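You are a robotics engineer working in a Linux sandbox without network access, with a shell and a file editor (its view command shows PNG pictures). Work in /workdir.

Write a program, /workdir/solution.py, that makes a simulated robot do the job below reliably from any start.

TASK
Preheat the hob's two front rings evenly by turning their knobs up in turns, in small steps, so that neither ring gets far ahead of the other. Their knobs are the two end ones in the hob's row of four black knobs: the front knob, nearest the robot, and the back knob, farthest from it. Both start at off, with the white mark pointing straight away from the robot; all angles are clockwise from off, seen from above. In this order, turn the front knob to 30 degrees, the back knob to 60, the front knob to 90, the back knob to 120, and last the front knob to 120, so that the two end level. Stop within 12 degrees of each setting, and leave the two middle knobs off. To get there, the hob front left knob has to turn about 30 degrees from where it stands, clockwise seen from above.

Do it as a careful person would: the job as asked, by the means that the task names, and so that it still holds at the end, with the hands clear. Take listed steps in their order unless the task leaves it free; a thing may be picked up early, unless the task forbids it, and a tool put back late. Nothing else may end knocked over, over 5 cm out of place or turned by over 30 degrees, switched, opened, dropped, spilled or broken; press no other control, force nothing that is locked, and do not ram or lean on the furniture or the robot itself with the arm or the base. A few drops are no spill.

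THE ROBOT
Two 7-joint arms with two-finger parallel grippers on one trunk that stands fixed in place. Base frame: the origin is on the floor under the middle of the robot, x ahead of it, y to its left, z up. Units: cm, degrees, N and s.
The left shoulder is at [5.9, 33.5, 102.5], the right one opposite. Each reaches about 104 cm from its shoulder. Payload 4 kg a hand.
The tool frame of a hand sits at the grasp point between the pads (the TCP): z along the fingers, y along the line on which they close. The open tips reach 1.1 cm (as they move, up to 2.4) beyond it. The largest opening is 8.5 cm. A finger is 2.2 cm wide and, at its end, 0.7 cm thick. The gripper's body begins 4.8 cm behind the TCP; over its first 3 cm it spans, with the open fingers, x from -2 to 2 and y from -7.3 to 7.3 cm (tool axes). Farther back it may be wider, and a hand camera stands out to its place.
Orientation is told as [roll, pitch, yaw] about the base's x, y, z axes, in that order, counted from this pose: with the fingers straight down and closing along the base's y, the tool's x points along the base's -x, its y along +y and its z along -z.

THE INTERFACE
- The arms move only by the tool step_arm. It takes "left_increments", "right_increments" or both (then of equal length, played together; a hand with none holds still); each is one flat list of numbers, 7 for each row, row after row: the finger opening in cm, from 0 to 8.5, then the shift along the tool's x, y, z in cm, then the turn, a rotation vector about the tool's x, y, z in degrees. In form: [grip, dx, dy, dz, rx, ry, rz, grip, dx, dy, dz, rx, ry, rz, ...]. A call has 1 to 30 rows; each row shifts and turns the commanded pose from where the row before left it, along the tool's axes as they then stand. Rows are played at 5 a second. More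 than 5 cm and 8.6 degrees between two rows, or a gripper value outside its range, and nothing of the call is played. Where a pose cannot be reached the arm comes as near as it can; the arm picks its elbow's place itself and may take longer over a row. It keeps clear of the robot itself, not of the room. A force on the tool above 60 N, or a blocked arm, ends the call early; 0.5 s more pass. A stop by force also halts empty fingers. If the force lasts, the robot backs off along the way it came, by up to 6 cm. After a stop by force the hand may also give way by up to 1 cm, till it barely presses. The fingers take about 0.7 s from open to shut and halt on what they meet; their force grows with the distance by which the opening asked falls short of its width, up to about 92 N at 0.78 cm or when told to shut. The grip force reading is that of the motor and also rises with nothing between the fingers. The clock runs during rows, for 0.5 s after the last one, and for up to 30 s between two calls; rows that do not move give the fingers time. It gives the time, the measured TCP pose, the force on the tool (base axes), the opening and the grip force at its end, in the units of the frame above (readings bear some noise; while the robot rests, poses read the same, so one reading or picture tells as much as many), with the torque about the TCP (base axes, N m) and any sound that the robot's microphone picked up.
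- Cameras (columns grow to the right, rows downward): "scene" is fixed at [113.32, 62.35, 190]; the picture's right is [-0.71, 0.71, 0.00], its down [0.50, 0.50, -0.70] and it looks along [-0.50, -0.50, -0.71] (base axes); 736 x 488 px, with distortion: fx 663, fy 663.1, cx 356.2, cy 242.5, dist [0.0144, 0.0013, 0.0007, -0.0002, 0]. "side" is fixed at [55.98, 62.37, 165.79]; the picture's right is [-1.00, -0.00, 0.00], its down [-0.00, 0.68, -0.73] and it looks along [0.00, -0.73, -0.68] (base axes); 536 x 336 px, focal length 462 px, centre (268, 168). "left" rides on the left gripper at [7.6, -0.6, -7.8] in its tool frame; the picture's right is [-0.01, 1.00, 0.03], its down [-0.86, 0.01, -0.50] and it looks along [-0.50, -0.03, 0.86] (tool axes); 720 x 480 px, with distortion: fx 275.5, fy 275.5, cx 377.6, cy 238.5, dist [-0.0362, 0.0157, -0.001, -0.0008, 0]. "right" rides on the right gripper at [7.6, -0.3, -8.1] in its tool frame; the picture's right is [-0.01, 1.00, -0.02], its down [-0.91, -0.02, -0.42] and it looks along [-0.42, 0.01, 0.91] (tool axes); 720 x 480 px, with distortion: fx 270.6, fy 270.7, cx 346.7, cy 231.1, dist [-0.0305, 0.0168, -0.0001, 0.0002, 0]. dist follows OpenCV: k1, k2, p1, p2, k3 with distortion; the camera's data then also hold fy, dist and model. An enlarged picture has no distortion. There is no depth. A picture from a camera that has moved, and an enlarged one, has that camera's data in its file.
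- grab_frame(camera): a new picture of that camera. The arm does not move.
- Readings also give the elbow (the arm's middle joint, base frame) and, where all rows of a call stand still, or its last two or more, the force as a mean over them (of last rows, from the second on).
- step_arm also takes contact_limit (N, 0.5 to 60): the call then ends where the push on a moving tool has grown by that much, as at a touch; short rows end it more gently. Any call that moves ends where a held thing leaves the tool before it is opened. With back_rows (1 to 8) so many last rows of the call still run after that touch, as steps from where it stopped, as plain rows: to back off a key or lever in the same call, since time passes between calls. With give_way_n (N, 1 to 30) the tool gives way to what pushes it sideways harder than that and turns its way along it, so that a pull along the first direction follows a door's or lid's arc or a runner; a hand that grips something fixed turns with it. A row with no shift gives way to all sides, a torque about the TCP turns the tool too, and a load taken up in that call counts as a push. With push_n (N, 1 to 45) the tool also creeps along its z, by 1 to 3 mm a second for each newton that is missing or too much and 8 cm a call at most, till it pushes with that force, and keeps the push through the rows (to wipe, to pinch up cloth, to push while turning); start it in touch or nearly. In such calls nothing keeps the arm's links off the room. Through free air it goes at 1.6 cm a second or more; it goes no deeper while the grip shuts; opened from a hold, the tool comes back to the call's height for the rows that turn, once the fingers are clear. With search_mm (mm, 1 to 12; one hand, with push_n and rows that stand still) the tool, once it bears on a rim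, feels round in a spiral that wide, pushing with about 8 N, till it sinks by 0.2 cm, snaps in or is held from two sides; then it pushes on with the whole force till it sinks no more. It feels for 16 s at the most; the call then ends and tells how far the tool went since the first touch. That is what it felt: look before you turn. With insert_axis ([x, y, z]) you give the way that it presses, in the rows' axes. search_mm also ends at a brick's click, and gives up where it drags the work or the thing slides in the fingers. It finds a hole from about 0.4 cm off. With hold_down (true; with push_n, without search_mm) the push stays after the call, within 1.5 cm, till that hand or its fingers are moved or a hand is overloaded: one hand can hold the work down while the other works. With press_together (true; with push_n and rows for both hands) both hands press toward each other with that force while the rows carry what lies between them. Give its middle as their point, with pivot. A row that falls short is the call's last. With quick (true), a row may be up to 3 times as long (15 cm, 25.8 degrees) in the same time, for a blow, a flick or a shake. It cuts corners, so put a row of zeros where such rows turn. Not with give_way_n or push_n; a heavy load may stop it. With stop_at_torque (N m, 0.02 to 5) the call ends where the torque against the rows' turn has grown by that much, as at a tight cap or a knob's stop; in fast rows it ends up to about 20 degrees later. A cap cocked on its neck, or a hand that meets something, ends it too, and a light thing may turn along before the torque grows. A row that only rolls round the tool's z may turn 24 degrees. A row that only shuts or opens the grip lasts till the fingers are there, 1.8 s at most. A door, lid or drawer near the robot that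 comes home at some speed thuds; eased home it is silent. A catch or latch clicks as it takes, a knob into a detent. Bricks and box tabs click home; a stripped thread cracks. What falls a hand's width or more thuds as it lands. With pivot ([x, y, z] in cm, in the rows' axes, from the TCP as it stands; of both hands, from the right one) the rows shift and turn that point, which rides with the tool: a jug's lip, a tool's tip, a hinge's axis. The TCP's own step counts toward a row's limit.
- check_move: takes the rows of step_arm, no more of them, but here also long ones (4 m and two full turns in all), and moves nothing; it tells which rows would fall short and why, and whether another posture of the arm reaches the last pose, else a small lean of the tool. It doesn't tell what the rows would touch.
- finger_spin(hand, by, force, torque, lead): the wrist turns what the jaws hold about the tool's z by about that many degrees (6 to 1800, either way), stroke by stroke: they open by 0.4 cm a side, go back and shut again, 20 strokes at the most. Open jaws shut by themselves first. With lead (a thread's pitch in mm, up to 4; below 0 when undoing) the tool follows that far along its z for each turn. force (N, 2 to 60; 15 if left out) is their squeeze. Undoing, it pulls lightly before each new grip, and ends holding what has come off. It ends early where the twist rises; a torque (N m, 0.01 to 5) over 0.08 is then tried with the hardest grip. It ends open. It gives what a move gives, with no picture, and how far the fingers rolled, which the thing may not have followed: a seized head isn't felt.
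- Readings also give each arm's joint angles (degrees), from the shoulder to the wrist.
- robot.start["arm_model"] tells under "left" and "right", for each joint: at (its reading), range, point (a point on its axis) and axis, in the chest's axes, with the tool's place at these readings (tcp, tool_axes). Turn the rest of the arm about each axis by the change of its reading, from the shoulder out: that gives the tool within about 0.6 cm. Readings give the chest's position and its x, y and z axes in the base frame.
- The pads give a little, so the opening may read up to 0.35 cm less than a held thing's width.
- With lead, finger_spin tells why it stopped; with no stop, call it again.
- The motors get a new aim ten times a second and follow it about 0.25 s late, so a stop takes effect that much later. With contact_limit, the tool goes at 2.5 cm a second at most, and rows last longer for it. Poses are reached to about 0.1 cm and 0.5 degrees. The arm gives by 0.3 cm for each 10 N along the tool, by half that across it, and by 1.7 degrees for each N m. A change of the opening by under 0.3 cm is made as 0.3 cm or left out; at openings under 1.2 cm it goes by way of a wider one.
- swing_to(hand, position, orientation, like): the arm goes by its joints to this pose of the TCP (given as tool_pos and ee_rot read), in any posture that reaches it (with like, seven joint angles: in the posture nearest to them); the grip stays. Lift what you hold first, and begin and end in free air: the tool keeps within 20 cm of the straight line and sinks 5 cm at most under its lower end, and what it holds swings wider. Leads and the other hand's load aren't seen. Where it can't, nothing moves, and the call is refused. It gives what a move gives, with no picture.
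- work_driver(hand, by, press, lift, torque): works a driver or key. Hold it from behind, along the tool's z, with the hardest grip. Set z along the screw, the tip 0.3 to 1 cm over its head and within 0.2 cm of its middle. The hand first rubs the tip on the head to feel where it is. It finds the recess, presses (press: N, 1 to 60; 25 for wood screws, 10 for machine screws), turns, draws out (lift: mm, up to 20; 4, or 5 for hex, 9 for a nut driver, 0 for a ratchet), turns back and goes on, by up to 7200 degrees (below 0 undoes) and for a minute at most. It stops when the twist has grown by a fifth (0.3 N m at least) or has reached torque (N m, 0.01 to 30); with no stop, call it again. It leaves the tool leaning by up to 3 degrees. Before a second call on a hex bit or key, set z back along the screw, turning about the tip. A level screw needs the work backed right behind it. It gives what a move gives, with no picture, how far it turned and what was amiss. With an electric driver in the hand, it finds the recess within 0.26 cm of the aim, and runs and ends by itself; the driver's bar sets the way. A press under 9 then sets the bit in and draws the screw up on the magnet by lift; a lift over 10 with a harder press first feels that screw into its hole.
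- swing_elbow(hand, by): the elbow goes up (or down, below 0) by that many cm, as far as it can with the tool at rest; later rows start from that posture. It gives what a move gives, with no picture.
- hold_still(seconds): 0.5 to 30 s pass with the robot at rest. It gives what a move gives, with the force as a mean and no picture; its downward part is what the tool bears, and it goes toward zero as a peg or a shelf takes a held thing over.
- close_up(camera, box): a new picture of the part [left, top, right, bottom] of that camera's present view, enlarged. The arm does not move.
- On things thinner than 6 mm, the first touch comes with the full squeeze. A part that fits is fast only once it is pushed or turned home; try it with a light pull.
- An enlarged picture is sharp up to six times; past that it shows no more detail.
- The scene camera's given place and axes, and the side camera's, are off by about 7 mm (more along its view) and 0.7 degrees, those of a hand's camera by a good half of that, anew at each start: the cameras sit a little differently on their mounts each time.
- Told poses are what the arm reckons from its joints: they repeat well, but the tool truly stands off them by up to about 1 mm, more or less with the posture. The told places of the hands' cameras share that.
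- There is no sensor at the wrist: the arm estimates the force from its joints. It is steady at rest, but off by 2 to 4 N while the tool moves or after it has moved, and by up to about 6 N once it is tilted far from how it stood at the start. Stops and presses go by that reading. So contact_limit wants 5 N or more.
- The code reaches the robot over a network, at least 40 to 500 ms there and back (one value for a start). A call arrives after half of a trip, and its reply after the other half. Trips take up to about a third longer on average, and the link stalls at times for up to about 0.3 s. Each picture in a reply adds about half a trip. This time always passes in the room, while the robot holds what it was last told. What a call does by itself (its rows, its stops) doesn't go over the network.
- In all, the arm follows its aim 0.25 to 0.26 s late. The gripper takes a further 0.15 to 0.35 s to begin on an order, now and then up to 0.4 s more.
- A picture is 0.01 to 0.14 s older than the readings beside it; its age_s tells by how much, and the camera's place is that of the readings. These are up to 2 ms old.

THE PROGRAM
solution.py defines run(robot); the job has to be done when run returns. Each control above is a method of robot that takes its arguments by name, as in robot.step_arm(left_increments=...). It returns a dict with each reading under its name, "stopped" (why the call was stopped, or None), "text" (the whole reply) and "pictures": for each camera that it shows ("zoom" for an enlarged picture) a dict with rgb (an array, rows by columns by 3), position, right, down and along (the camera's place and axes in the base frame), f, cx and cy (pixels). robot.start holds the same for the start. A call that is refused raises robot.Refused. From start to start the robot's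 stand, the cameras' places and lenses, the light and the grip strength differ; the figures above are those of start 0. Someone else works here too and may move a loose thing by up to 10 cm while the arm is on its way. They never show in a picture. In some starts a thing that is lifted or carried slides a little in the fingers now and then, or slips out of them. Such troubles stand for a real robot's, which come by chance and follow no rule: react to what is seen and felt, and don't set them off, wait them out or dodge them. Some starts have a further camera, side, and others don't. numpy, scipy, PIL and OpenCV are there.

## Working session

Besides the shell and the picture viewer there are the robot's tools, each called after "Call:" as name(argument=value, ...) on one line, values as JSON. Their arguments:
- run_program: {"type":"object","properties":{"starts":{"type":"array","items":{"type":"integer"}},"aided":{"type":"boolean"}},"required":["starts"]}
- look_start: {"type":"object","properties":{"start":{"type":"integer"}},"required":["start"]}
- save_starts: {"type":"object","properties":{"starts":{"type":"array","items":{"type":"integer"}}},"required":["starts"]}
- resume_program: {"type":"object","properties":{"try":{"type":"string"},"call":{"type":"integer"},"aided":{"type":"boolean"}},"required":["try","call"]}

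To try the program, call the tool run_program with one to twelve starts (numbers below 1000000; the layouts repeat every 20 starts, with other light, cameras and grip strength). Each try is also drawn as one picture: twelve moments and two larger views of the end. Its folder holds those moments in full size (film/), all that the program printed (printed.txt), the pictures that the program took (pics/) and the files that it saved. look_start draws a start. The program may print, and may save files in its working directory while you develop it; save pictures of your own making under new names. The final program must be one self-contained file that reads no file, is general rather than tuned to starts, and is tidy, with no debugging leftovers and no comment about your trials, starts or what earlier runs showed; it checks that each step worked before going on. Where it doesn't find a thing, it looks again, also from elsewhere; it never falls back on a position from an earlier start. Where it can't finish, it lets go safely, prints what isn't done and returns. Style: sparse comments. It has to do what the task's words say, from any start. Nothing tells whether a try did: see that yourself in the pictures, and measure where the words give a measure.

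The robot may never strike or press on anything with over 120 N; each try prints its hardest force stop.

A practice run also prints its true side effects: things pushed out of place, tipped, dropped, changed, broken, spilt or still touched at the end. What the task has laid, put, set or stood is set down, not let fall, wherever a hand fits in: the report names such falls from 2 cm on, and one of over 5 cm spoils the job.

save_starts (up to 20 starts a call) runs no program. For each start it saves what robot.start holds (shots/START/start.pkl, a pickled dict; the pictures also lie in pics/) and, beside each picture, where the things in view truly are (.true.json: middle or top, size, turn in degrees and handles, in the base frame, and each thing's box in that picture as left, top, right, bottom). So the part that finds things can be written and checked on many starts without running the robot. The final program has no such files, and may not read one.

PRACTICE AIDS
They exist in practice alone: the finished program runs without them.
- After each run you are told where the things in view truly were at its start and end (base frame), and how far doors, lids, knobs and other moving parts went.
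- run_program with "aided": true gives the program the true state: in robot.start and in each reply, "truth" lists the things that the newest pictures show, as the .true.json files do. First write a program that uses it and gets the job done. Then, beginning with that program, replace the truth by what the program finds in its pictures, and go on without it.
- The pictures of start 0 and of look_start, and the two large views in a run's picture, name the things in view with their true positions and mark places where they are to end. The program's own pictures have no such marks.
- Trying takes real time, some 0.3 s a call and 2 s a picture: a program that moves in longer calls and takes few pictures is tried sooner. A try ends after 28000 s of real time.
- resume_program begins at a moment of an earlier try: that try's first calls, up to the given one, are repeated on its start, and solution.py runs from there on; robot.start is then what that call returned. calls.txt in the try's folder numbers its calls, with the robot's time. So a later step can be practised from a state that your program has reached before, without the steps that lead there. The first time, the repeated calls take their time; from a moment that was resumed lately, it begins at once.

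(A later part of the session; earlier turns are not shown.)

Call:
run_program(starts=[314165,271828,577210,141431,662613,602215,173216,999918,48726,830409,55554,707102])

```text
start 314165: the program ran to its end; ended at 118 s after 64 calls; force stops 0; side effects: none; picture: runs/013_start314165/film.png
truly, at the start (base frame, cm): hob front left knob middle [42.2, -8.9, 90.4], turned to 180.0 degrees (shut 180.0, open 0.0); hob front right knob middle [77.4, -10.0, 90.4], turned to 180.0 degrees (shut 180.0, open 0.0); hob back left knob middle [53.9, -9.3, 90.4], turned to 180.0 degrees (shut 180.0, open 0.0); hob back right knob middle [65.7, -9.6, 90.4], turned to 180.0 degrees (shut 180.0, open 0.0)
truly, at the end (base frame, cm): hob front left knob middle [42.2, -8.9, 90.4], turned to 60.3 degrees (shut 180.0, open 0.0); hob front right knob middle [77.4, -10.0, 90.4], turned to 60.6 degrees (shut 180.0, open 0.0); hob back left knob middle [53.9, -9.3, 90.4], turned to 180.0 degrees (shut 180.0, open 0.0); hob back right knob middle [65.7, -9.6, 90.4], turned to 180.0 degrees (shut 180.0, open 0.0)
truly, parts that move: hob front left knob turns from 180 (shut) to 0 (open) degrees: 180 at the start, 60.3 to 180 on the way, 60.3 at the end; hob front right knob turns from 180 (shut) to 0 (open) degrees: 180 at the start, 60.6 to 180 on the way, 60.6 at the end; hob back left knob turns from 180 (shut) to 0 (open) degrees: 180 at the start, 180 to 180 on the way, 180 at the end; hob back right knob turns from 180 (shut) to 0 (open) degrees: 180 at the start, 180 to 180 on the way, 180 at the end
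front knob set to 30: its mark reads 29.7 degrees
back knob set to 60: its mark reads 59.8 degrees
front knob set to 90: its mark reads 90.6 degrees
back knob set to 120: its mark reads 119.9 degrees
front knob set to 120: its mark reads 120.0 degrees

start 271828: the program ran to its end; ended at 111 s after 66 calls; force stops 0; side effects: none; picture: runs/013_start271828/film.png
truly, at the start (base frame, cm): hob front left knob middle [50.1, -11.1, 94.3], turned to 180.0 degrees (shut 180.0, open 0.0); hob front right knob middle [85.0, -14.9, 94.3], turned to 180.0 degrees (shut 180.0, open 0.0); spice drawer middle [49.4, 18.6, 78.1], slid to 4.2 (shut 0.0, open 35.1); hob back left knob middle [61.7, -12.3, 94.3], turned to 180.0 degrees (shut 180.0, open 0.0); hob back right knob middle [73.4, -13.6, 94.3], turned to 180.0 degrees (shut 180.0, open 0.0)
truly, at the end (base frame, cm): hob front left knob middle [50.1, -11.1, 94.3], turned to 59.6 degrees (shut 180.0, open 0.0); hob front right knob middle [85.0, -14.9, 94.3], turned to 60.3 degrees (shut 180.0, open 0.0); hob back left knob middle [61.7, -12.3, 94.3], turned to 180.0 degrees (shut 180.0, open 0.0); hob back right knob middle [73.4, -13.6, 94.3], turned to 180.0 degrees (shut 180.0, open 0.0)
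truly, parts that move: hob front left knob turns from 180 (shut) to 0 (open) degrees: 180 at the start, 59.5 to 180 on the way, 59.6 at the end; hob front right knob turns from 180 (shut) to 0 (open) degrees: 180 at the start, 60 to 180 on the way, 60.3 at the end; spice drawer slides from 0 (shut) to 351 (open) mm: 42 at the start, 42 to 42 on the way, 42 at the end; hob back left knob turns from 180 (shut) to 0 (open) degrees: 180 at the start, 180 to 180 on the way, 180 at the end; hob back right knob turns from 180 (shut) to 0 (open) degrees: 180 at the start, 180 to 180 on the way, 180 at the end
front knob set to 30: its mark reads 30.1 degrees
back knob set to 60: its mark reads 60.3 degrees
front knob set to 90: its mark reads 90.6 degrees
back knob set to 120: its mark reads 120.5 degrees
front knob set to 120: its mark reads 121.0 degrees

start 577210: the program ran to its end; ended at 110 s after 65 calls; force stops 0; side effects: none; picture: runs/013_start577210/film.png
truly, at the start (base frame, cm): hob front left knob middle [52.0, 2.9, 91.2], turned to 180.0 degrees (shut 180.0, open 0.0); hob front right knob middle [83.3, 5.6, 91.2], turned to 180.0 degrees (shut 180.0, open 0.0); hob back left knob middle [62.4, 3.8, 91.2], turned to 180.0 degrees (shut 180.0, open 0.0); hob back right knob middle [72.9, 4.7, 91.2], turned to 180.0 degrees (shut 180.0, open 0.0)
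truly, at the end (base frame, cm): hob front left knob middle [52.0, 2.9, 91.2], turned to 59.4 degrees (shut 180.0, open 0.0); hob front right knob middle [83.3, 5.6, 91.2], turned to 59.9 degrees (shut 180.0, open 0.0); hob back left knob middle [62.4, 3.8, 91.2], turned to 180.0 degrees (shut 180.0, open 0.0); hob back right knob middle [72.9, 4.7, 91.2], turned to 180.0 degrees (shut 180.0, open 0.0)
truly, parts that move: hob front left knob turns from 180 (shut) to 0 (open) degrees: 180 at the start, 59.4 to 180 on the way, 59.4 at the end; hob front right knob turns from 180 (shut) to 0 (open) degrees: 180 at the start, 59.9 to 180 on the way, 59.9 at the end; hob back left knob turns from 180 (shut) to 0 (open) degrees: 180 at the start, 180 to 180 on the way, 180 at the end; hob back right knob turns from 180 (shut) to 0 (open) degrees: 180 at the start, 180 to 180 on the way, 180 at the end
front knob set to 30: its mark reads 30.2 degrees
back knob set to 60: its mark reads 59.9 degrees
front knob set to 90: its mark reads 90.3 degrees
back knob set to 120: its mark reads 120.6 degrees
front knob set to 120: its mark reads 120.6 degrees

start 141431: the program ran to its end; ended at 116 s after 66 calls; force stops 0; side effects: none; picture: runs/013_start141431/film.png
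truly, at the start (base frame, cm): hob front left knob middle [47.0, -1.9, 90.0], turned to 180.0 degrees (shut 180.0, open 0.0); hob front right knob middle [79.3, -2.5, 90.0], turned to 180.0 degrees (shut 180.0, open 0.0); hob back left knob middle [57.7, -2.1, 90.0], turned to 180.0 degrees (shut 180.0, open 0.0); hob back right knob middle [68.5, -2.3, 90.0], turned to 180.0 degrees (shut 180.0, open 0.0)
truly, at the end (base frame, cm): hob front left knob middle [47.0, -1.9, 90.0], turned to 59.7 degrees (shut 180.0, open 0.0); hob front right knob middle [79.3, -2.5, 90.0], turned to 60.5 degrees (shut 180.0, open 0.0); hob back left knob middle [57.7, -2.1, 90.0], turned to 180.0 degrees (shut 180.0, open 0.0); hob back right knob middle [68.5, -2.3, 90.0], turned to 180.0 degrees (shut 180.0, open 0.0)
truly, parts that move: hob front left knob turns from 180 (shut) to 0 (open) degrees: 180 at the start, 59.7 to 180 on the way, 59.7 at the end; hob front right knob turns from 180 (shut) to 0 (open) degrees: 180 at the start, 60.5 to 180 on the way, 60.5 at the end; hob back left knob turns from 180 (shut) to 0 (open) degrees: 180 at the start, 180 to 180 on the way, 180 at the end; hob back right knob turns from 180 (shut) to 0 (open) degrees: 180 at the start, 180 to 180 on the way, 180 at the end
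front knob set to 30: its mark reads 30.5 degrees
back knob set to 60: its mark reads 60.7 degrees
front knob set to 90: its mark reads 90.5 degrees
back knob set to 120: its mark reads 119.2 degrees
front knob set to 120: its mark reads 120.2 degrees

start 662613: the program ran to its end; ended at 125 s after 69 calls; force stops 0; side effects: none; picture: runs/013_start662613/film.png
truly, at the start (base frame, cm): hob front left knob middle [51.2, -5.1, 98.7], turned to 180.0 degrees (shut 180.0, open 0.0); hob front right knob middle [86.5, -7.2, 98.7], turned to 180.0 degrees (shut 180.0, open 0.0); hob back left knob middle [62.9, -5.8, 98.7], turned to 180.0 degrees (shut 180.0, open 0.0); hob back right knob middle [74.7, -6.5, 98.7], turned to 180.0 degrees (shut 180.0, open 0.0)
truly, at the end (base frame, cm): hob front left knob middle [51.2, -5.1, 98.7], turned to 60.0 degrees (shut 180.0, open 0.0); hob front right knob middle [86.5, -7.2, 98.7], turned to 60.1 degrees (shut 180.0, open 0.0); hob back left knob middle [62.9, -5.8, 98.7], turned to 180.0 degrees (shut 180.0, open 0.0); hob back right knob middle [74.7, -6.5, 98.7], turned to 180.0 degrees (shut 180.0, open 0.0)
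truly, parts that move: hob front left knob turns from 180 (shut) to 0 (open) degrees: 180 at the start, 60 to 180 on the way, 60 at the end; hob front right knob turns from 180 (shut) to 0 (open) degrees: 180 at the start, 60.1 to 180 on the way, 60.1 at the end; hob back left knob turns from 180 (shut) to 0 (open) degrees: 180 at the start, 180 to 180 on the way, 180 at the end; hob back right knob turns from 180 (shut) to 0 (open) degrees: 180 at the start, 180 to 180 on the way, 180 at the end
front knob set to 30: its mark reads 29.4 degrees
back knob set to 60: its mark reads 60.9 degrees
front knob set to 90: its mark reads 90.1 degrees
back knob set to 120: its mark reads 120.4 degrees
front knob set to 120: its mark reads 121.0 degrees

start 602215: the program ran to its end; ended at 109 s after 66 calls; force stops 0; side effects: none; picture: runs/013_start602215/film.png
truly, at the start (base frame, cm): hob front left knob middle [54.2, -8.9, 90.5], turned to 180.0 degrees (shut 180.0, open 0.0); hob front right knob middle [87.0, -11.6, 90.5], turned to 180.0 degrees (shut 180.0, open 0.0); hob back left knob middle [65.2, -9.8, 90.5], turned to 180.0 degrees (shut 180.0, open 0.0); spice drawer middle [55.9, 18.8, 75.0], slid to 0.0 (shut 0.0, open 33.7); hob back right knob middle [76.1, -10.7, 90.5], turned to 180.0 degrees (shut 180.0, open 0.0)
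truly, at the end (base frame, cm): hob front left knob middle [54.2, -8.9, 90.5], turned to 59.4 degrees (shut 180.0, open 0.0); hob front right knob middle [87.0, -11.6, 90.5], turned to 59.9 degrees (shut 180.0, open 0.0); hob back left knob middle [65.2, -9.8, 90.5], turned to 180.0 degrees (shut 180.0, open 0.0); hob back right knob middle [76.1, -10.7, 90.5], turned to 180.0 degrees (shut 180.0, open 0.0)
truly, parts that move: hob front left knob turns from 180 (shut) to 0 (open) degrees: 180 at the start, 59.4 to 180 on the way, 59.4 at the end; hob front right knob turns from 180 (shut) to 0 (open) degrees: 180 at the start, 59.9 to 180 on the way, 59.9 at the end; hob back left knob turns from 180 (shut) to 0 (open) degrees: 180 at the start, 180 to 180 on the way, 180 at the end; spice drawer slides from 0 (shut) to 337 (open) mm: 0 at the start, 0 to 0 on the way, 0 at the end; hob back right knob turns from 180 (shut) to 0 (open) degrees: 180 at the start, 180 to 180 on the way, 180 at the end
front knob set to 30: its mark reads 29.7 degrees
back knob set to 60: its mark reads 60.4 degrees
front knob set to 90: its mark reads 91.0 degrees
back knob set to 120: its mark reads 119.7 degrees
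front knob set to 120: its mark reads 120.4 degrees

start 173216: the program ran to its end; ended at 106 s after 64 calls; force stops 0; side effects: none; picture: runs/013_start173216/film.png
truly, at the start (base frame, cm): hob front left knob middle [51.6, -1.2, 97.9], turned to 180.0 degrees (shut 180.0, open 0.0); hob front right knob middle [86.3, 0.5, 97.9], turned to 180.0 degrees (shut 180.0, open 0.0); hob back left knob middle [63.2, -0.7, 97.9], turned to 180.0 degrees (shut 180.0, open 0.0); spice drawer middle [43.9, 28.0, 80.9], slid to 3.9 (shut 0.0, open 37.0)
truly, at the end (base frame, cm): hob front left knob middle [51.6, -1.2, 97.9], turned to 59.5 degrees (shut 180.0, open 0.0); hob front right knob middle [86.3, 0.5, 97.9], turned to 60.1 degrees (shut 180.0, open 0.0); hob back left knob middle [63.2, -0.7, 97.9], turned to 180.0 degrees (shut 180.0, open 0.0); hob back right knob middle [74.8, -0.1, 97.9], turned to 180.0 degrees (shut 180.0, open 0.0); spice drawer middle [43.9, 28.0, 80.9], slid to 3.9 (shut 0.0, open 37.0)
truly, parts that move: hob front left knob turns from 180 (shut) to 0 (open) degrees: 180 at the start, 59.5 to 180 on the way, 59.5 at the end; hob front right knob turns from 180 (shut) to 0 (open) degrees: 180 at the start, 60.1 to 180 on the way, 60.1 at the end; hob back left knob turns from 180 (shut) to 0 (open) degrees: 180 at the start, 180 to 180 on the way, 180 at the end; spice drawer slides from 0 (shut) to 370 (open) mm: 39 at the start, 39 to 39 on the way, 39 at the end; hob back right knob turns from 180 (shut) to 0 (open) degrees: 180 at the start, 180 to 180 on the way, 180 at the end
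front knob set to 30: its mark reads 30.4 degrees
back knob set to 60: its mark reads 60.6 degrees
front knob set to 90: its mark reads 90.1 degrees
back knob set to 120: its mark reads 120.8 degrees
front knob set to 120: its mark reads 120.5 degrees

start 999918: the program ran to its end; ended at 115 s after 66 calls; force stops 0; side effects: none; picture: runs/013_start999918/film.png
truly, at the start (base frame, cm): hob front left knob middle [51.6, -9.0, 98.9], turned to 180.0 degrees (shut 180.0, open 0.0); hob front right knob middle [88.2, -11.4, 98.9], turned to 180.0 degrees (shut 180.0, open 0.0); hob back left knob middle [63.8, -9.8, 98.9], turned to 180.0 degrees (shut 180.0, open 0.0)
truly, at the end (base frame, cm): hob front left knob middle [51.6, -9.0, 98.9], turned to 60.7 degrees (shut 180.0, open 0.0); hob front right knob middle [88.2, -11.4, 98.9], turned to 60.7 degrees (shut 180.0, open 0.0); hob back left knob middle [63.8, -9.8, 98.9], turned to 180.0 degrees (shut 180.0, open 0.0); hob back right knob middle [76.0, -10.6, 98.9], turned to 180.0 degrees (shut 180.0, open 0.0)
truly, parts that move: hob front left knob turns from 180 (shut) to 0 (open) degrees: 180 at the start, 60.7 to 180 on the way, 60.7 at the end; hob front right knob turns from 180 (shut) to 0 (open) degrees: 180 at the start, 60.6 to 180 on the way, 60.7 at the end; hob back left knob turns from 180 (shut) to 0 (open) degrees: 180 at the start, 180 to 180 on the way, 180 at the end; hob back right knob turns from 180 (shut) to 0 (open) degrees: 180 at the start, 180 to 180 on the way, 180 at the end
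front knob set to 30: its mark reads 30.1 degrees
back knob set to 60: its mark reads 60.0 degrees
front knob set to 90: its mark reads 90.0 degrees
back knob set to 120: its mark reads 119.8 degrees
front knob set to 120: its mark reads 119.6 degrees

start 48726: the program ran to its end; ended at 117 s after 67 calls; force stops 0; side effects: none; picture: runs/013_start48726/film.png
truly, at the start (base frame, cm): hob front left knob middle [54.3, -25.7, 98.0], turned to 180.0 degrees (shut 180.0, open 0.0); hob front right knob middle [93.8, -30.1, 98.0], turned to 180.0 degrees (shut 180.0, open 0.0); spice drawer middle [58.7, 7.0, 80.8], slid to 3.06 (shut 0.0, open 36.9); hob back left knob middle [67.5, -27.1, 98.0], turned to 180.0 degrees (shut 180.0, open 0.0)
truly, at the end (base frame, cm): hob front left knob middle [54.3, -25.7, 98.0], turned to 60.2 degrees (shut 180.0, open 0.0); hob front right knob middle [93.8, -30.1, 98.0], turned to 60.0 degrees (shut 180.0, open 0.0); hob back left knob middle [67.5, -27.1, 98.0], turned to 180.0 degrees (shut 180.0, open 0.0); hob back right knob middle [80.6, -28.6, 98.0], turned to 180.0 degrees (shut 180.0, open 0.0); spice drawer middle [58.7, 7.0, 80.8], slid to 3.06 (shut 0.0, open 36.9)
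truly, parts that move: hob front left knob turns from 180 (shut) to 0 (open) degrees: 180 at the start, 60.2 to 180 on the way, 60.2 at the end; hob front right knob turns from 180 (shut) to 0 (open) degrees: 180 at the start, 60 to 180 on the way, 60 at the end; spice drawer slides from 0 (shut) to 369 (open) mm: 30.6 at the start, 30.6 to 30.6 on the way, 30.6 at the end; hob back left knob turns from 180 (shut) to 0 (open) degrees: 180 at the start, 180 to 180 on the way, 180 at the end; hob back right knob turns from 180 (shut) to 0 (open) degrees: 180 at the start, 180 to 180 on the way, 180 at the end
front knob set to 30: its mark reads 29.6 degrees
back knob set to 60: its mark reads 60.7 degrees
front knob set to 90: its mark reads 89.5 degrees
back knob set to 120: its mark reads 120.9 degrees
front knob set to 120: its mark reads 120.1 degrees

start 830409: the program ran to its end; ended at 118 s after 66 calls; force stops 0; side effects: none; picture: runs/013_start830409/film.png
truly, at the start (base frame, cm): hob front left knob middle [41.2, -32.2, 101.7], turned to 180.0 degrees (shut 180.0, open 0.0); hob front right knob middle [72.4, -57.6, 101.7], turned to 180.0 degrees (shut 180.0, open 0.0); hob back left knob middle [51.6, -40.7, 101.7], turned to 180.0 degrees (shut 180.0, open 0.0); spice drawer middle [61.4, -5.6, 84.1], slid to 4.45 (shut 0.0, open 37.8); hob back right knob middle [62.0, -49.2, 101.7], turned to 180.0 degrees (shut 180.0, open 0.0)
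truly, at the end (base frame, cm): hob front left knob middle [41.2, -32.2, 101.7], turned to 59.9 degrees (shut 180.0, open 0.0); hob front right knob middle [72.4, -57.6, 101.7], turned to 59.3 degrees (shut 180.0, open 0.0); hob back left knob middle [51.6, -40.7, 101.7], turned to 180.0 degrees (shut 180.0, open 0.0); spice drawer middle [61.4, -5.6, 84.1], slid to 4.45 (shut 0.0, open 37.8); hob back right knob middle [62.0, -49.2, 101.7], turned to 180.0 degrees (shut 180.0, open 0.0)
truly, parts that move: hob front left knob turns from 180 (shut) to 0 (open) degrees: 180 at the start, 59.9 to 180 on the way, 59.9 at the end; hob front right knob turns from 180 (shut) to 0 (open) degrees: 180 at the start, 59.2 to 180 on the way, 59.3 at the end; hob back left knob turns from 180 (shut) to 0 (open) degrees: 180 at the start, 180 to 180 on the way, 180 at the end; spice drawer slides from 0 (shut) to 378 (open) mm: 44.5 at the start, 44.5 to 44.5 on the way, 44.5 at the end; hob back right knob turns from 180 (shut) to 0 (open) degrees: 180 at the start, 180 to 180 on the way, 180 at the end
front knob set to 30: its mark reads 30.3 degrees
back knob set to 60: its mark reads 60.2 degrees
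front knob set to 90: its mark reads 90.5 degrees
back knob set to 120: its mark reads 120.4 degrees
front knob set to 120: its mark reads 119.9 degrees

start 55554: the program ran to its end; ended at 124 s after 66 calls; force stops 0; side effects: none; picture: runs/013_start55554/film.png
truly, at the start (base frame, cm): hob front left knob middle [56.1, -2.7, 91.3], turned to 180.0 degrees (shut 180.0, open 0.0); hob front right knob middle [90.2, 0.6, 91.3], turned to 180.0 degrees (shut 180.0, open 0.0); hob back left knob middle [67.4, -1.6, 91.3], turned to 180.0 degrees (shut 180.0, open 0.0); spice drawer middle [51.0, 25.7, 75.6], slid to 3.06 (shut 0.0, open 33.9); hob back right knob middle [78.8, -0.5, 91.3], turned to 180.0 degrees (shut 180.0, open 0.0)
truly, at the end (base frame, cm): hob front left knob middle [56.1, -2.7, 91.3], turned to 60.3 degrees (shut 180.0, open 0.0); hob front right knob middle [90.2, 0.6, 91.3], turned to 60.0 degrees (shut 180.0, open 0.0); hob back left knob middle [67.4, -1.6, 91.3], turned to 180.0 degrees (shut 180.0, open 0.0); hob back right knob middle [78.8, -0.5, 91.3], turned to 180.0 degrees (shut 180.0, open 0.0); spice drawer middle [51.0, 25.7, 75.6], slid to 3.06 (shut 0.0, open 33.9)
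truly, parts that move: hob front left knob turns from 180 (shut) to 0 (open) degrees: 180 at the start, 60.3 to 180 on the way, 60.3 at the end; hob front right knob turns from 180 (shut) to 0 (open) degrees: 180 at the start, 60 to 180 on the way, 60 at the end; hob back left knob turns from 180 (shut) to 0 (open) degrees: 180 at the start, 180 to 180 on the way, 180 at the end; spice drawer slides from 0 (shut) to 339 (open) mm: 30.6 at the start, 30.6 to 30.6 on the way, 30.6 at the end; hob back right knob turns from 180 (shut) to 0 (open) degrees: 180 at the start, 180 to 180 on the way, 180 at the end
front knob set to 30: its mark reads 30.0 degrees
back knob set to 60: its mark reads 60.5 degrees
front knob set to 90: its mark reads 89.7 degrees
back knob set to 120: its mark reads 120.8 degrees
front knob set to 120: its mark reads 119.6 degrees

start 707102: the program ran to its end; ended at 123 s after 66 calls; force stops 0; side effects: none; picture: runs/013_start707102/film.png
truly, at the start (base frame, cm): hob front left knob middle [42.5, -15.4, 92.8], turned to 180.0 degrees (shut 180.0, open 0.0); hob front right knob middle [77.1, -19.3, 92.8], turned to 180.0 degrees (shut 180.0, open 0.0); hob back left knob middle [54.1, -16.7, 92.8], turned to 180.0 degrees (shut 180.0, open 0.0); hob back right knob middle [65.6, -18.0, 92.8], turned to 180.0 degrees (shut 180.0, open 0.0)
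truly, at the end (base frame, cm): hob front left knob middle [42.5, -15.4, 92.8], turned to 59.8 degrees (shut 180.0, open 0.0); hob front right knob middle [77.1, -19.3, 92.8], turned to 60.0 degrees (shut 180.0, open 0.0); hob back left knob middle [54.1, -16.7, 92.8], turned to 180.0 degrees (shut 180.0, open 0.0); hob back right knob middle [65.6, -18.0, 92.8], turned to 180.0 degrees (shut 180.0, open 0.0)
truly, parts that move: hob front left knob turns from 180 (shut) to 0 (open) degrees: 180 at the start, 59.8 to 180 on the way, 59.8 at the end; hob front right knob turns from 180 (shut) to 0 (open) degrees: 180 at the start, 60 to 180 on the way, 60 at the end; hob back left knob turns from 180 (shut) to 0 (open) degrees: 180 at the start, 180 to 180 on the way, 180 at the end; hob back right knob turns from 180 (shut) to 0 (open) degrees: 180 at the start, 180 to 180 on the way, 180 at the end
front knob set to 30: its mark reads 29.6 degrees
back knob set to 60: its mark reads 59.6 degrees
front knob set to 90: its mark reads 90.6 degrees
back knob set to 120: its mark reads 120.2 degrees
front knob set to 120: its mark reads 120.4 degrees
```

View /workdir/runs/012_start2014/film.png

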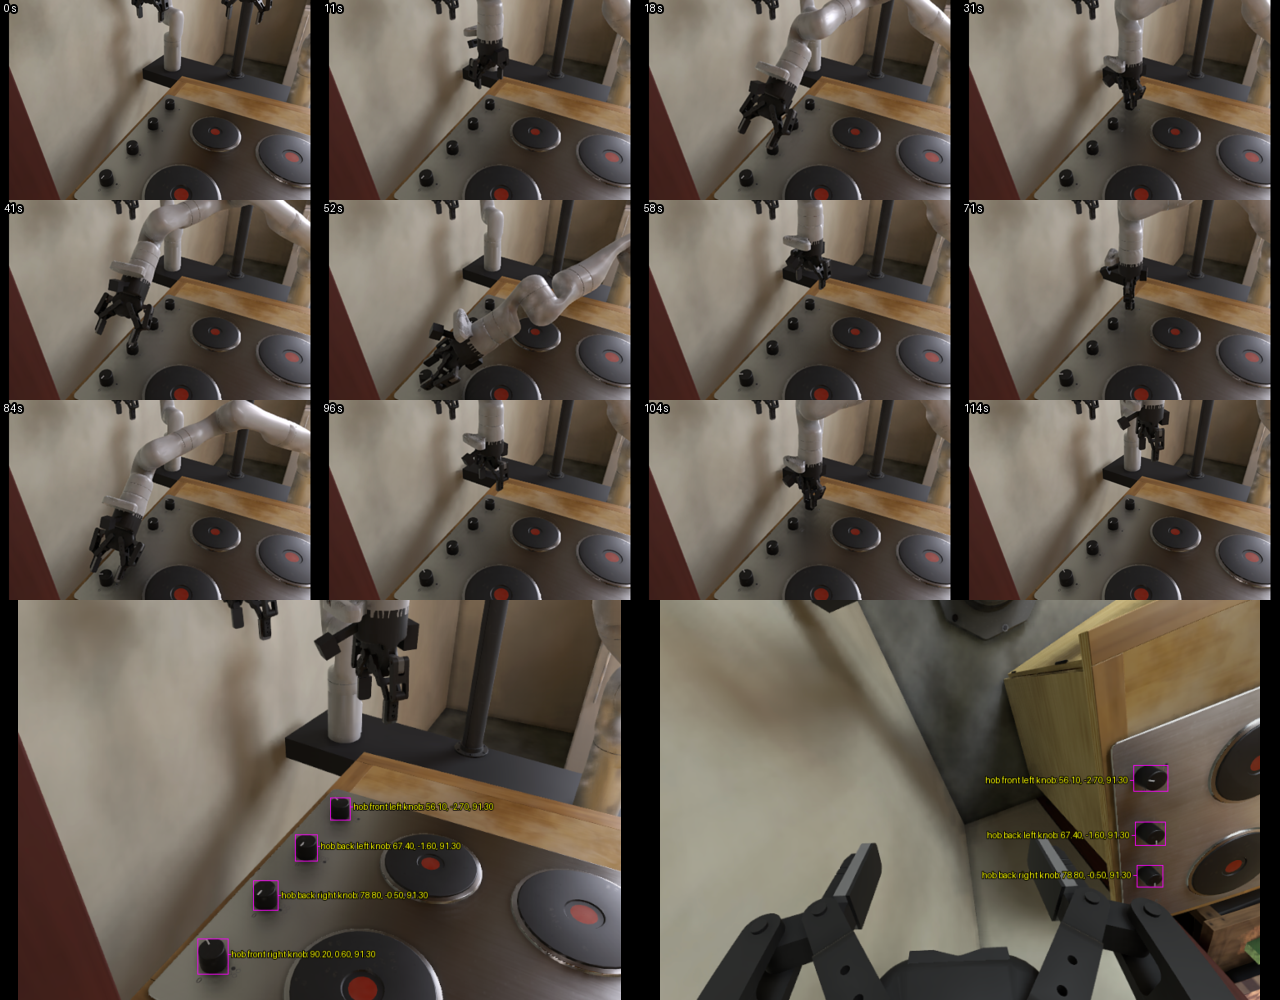

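```bash
cd /workdir && grep -nE 'DBG|Spy|open\(|truth|pickle' solution.py; grep -v '#DBG' main.py | diff - solution.py && echo clean-final; tail -24 solution.py
```

```text
clean-final


def run(robot):
    job = Job(robot)
    remaining = list(STEPS)
    settings = {FRONT: 0.0, BACK: 0.0}
    try:
        row = job.search()
        job.choose_arm(row)
        job.survey(row)
        for knob, target in STEPS:
            settings[knob] = job.set_knob(knob, settings[knob], target)
            print(f"{NAMES[knob]} knob set to {target}: its mark reads {settings[knob]:.1f} degrees")
            remaining.pop(0)
        job.check_middle_knobs()
        job.withdraw()
    except (Trouble, robot.Refused) as trouble:
        print(f"stopped: {trouble}")
        for knob, target in remaining:
            print(f"not done: {NAMES[knob]} knob to {target} degrees")
        try:
            job.let_go()
        except robot.Refused as refusal:
            print(f"the hand could not be withdrawn: {refusal}")
```

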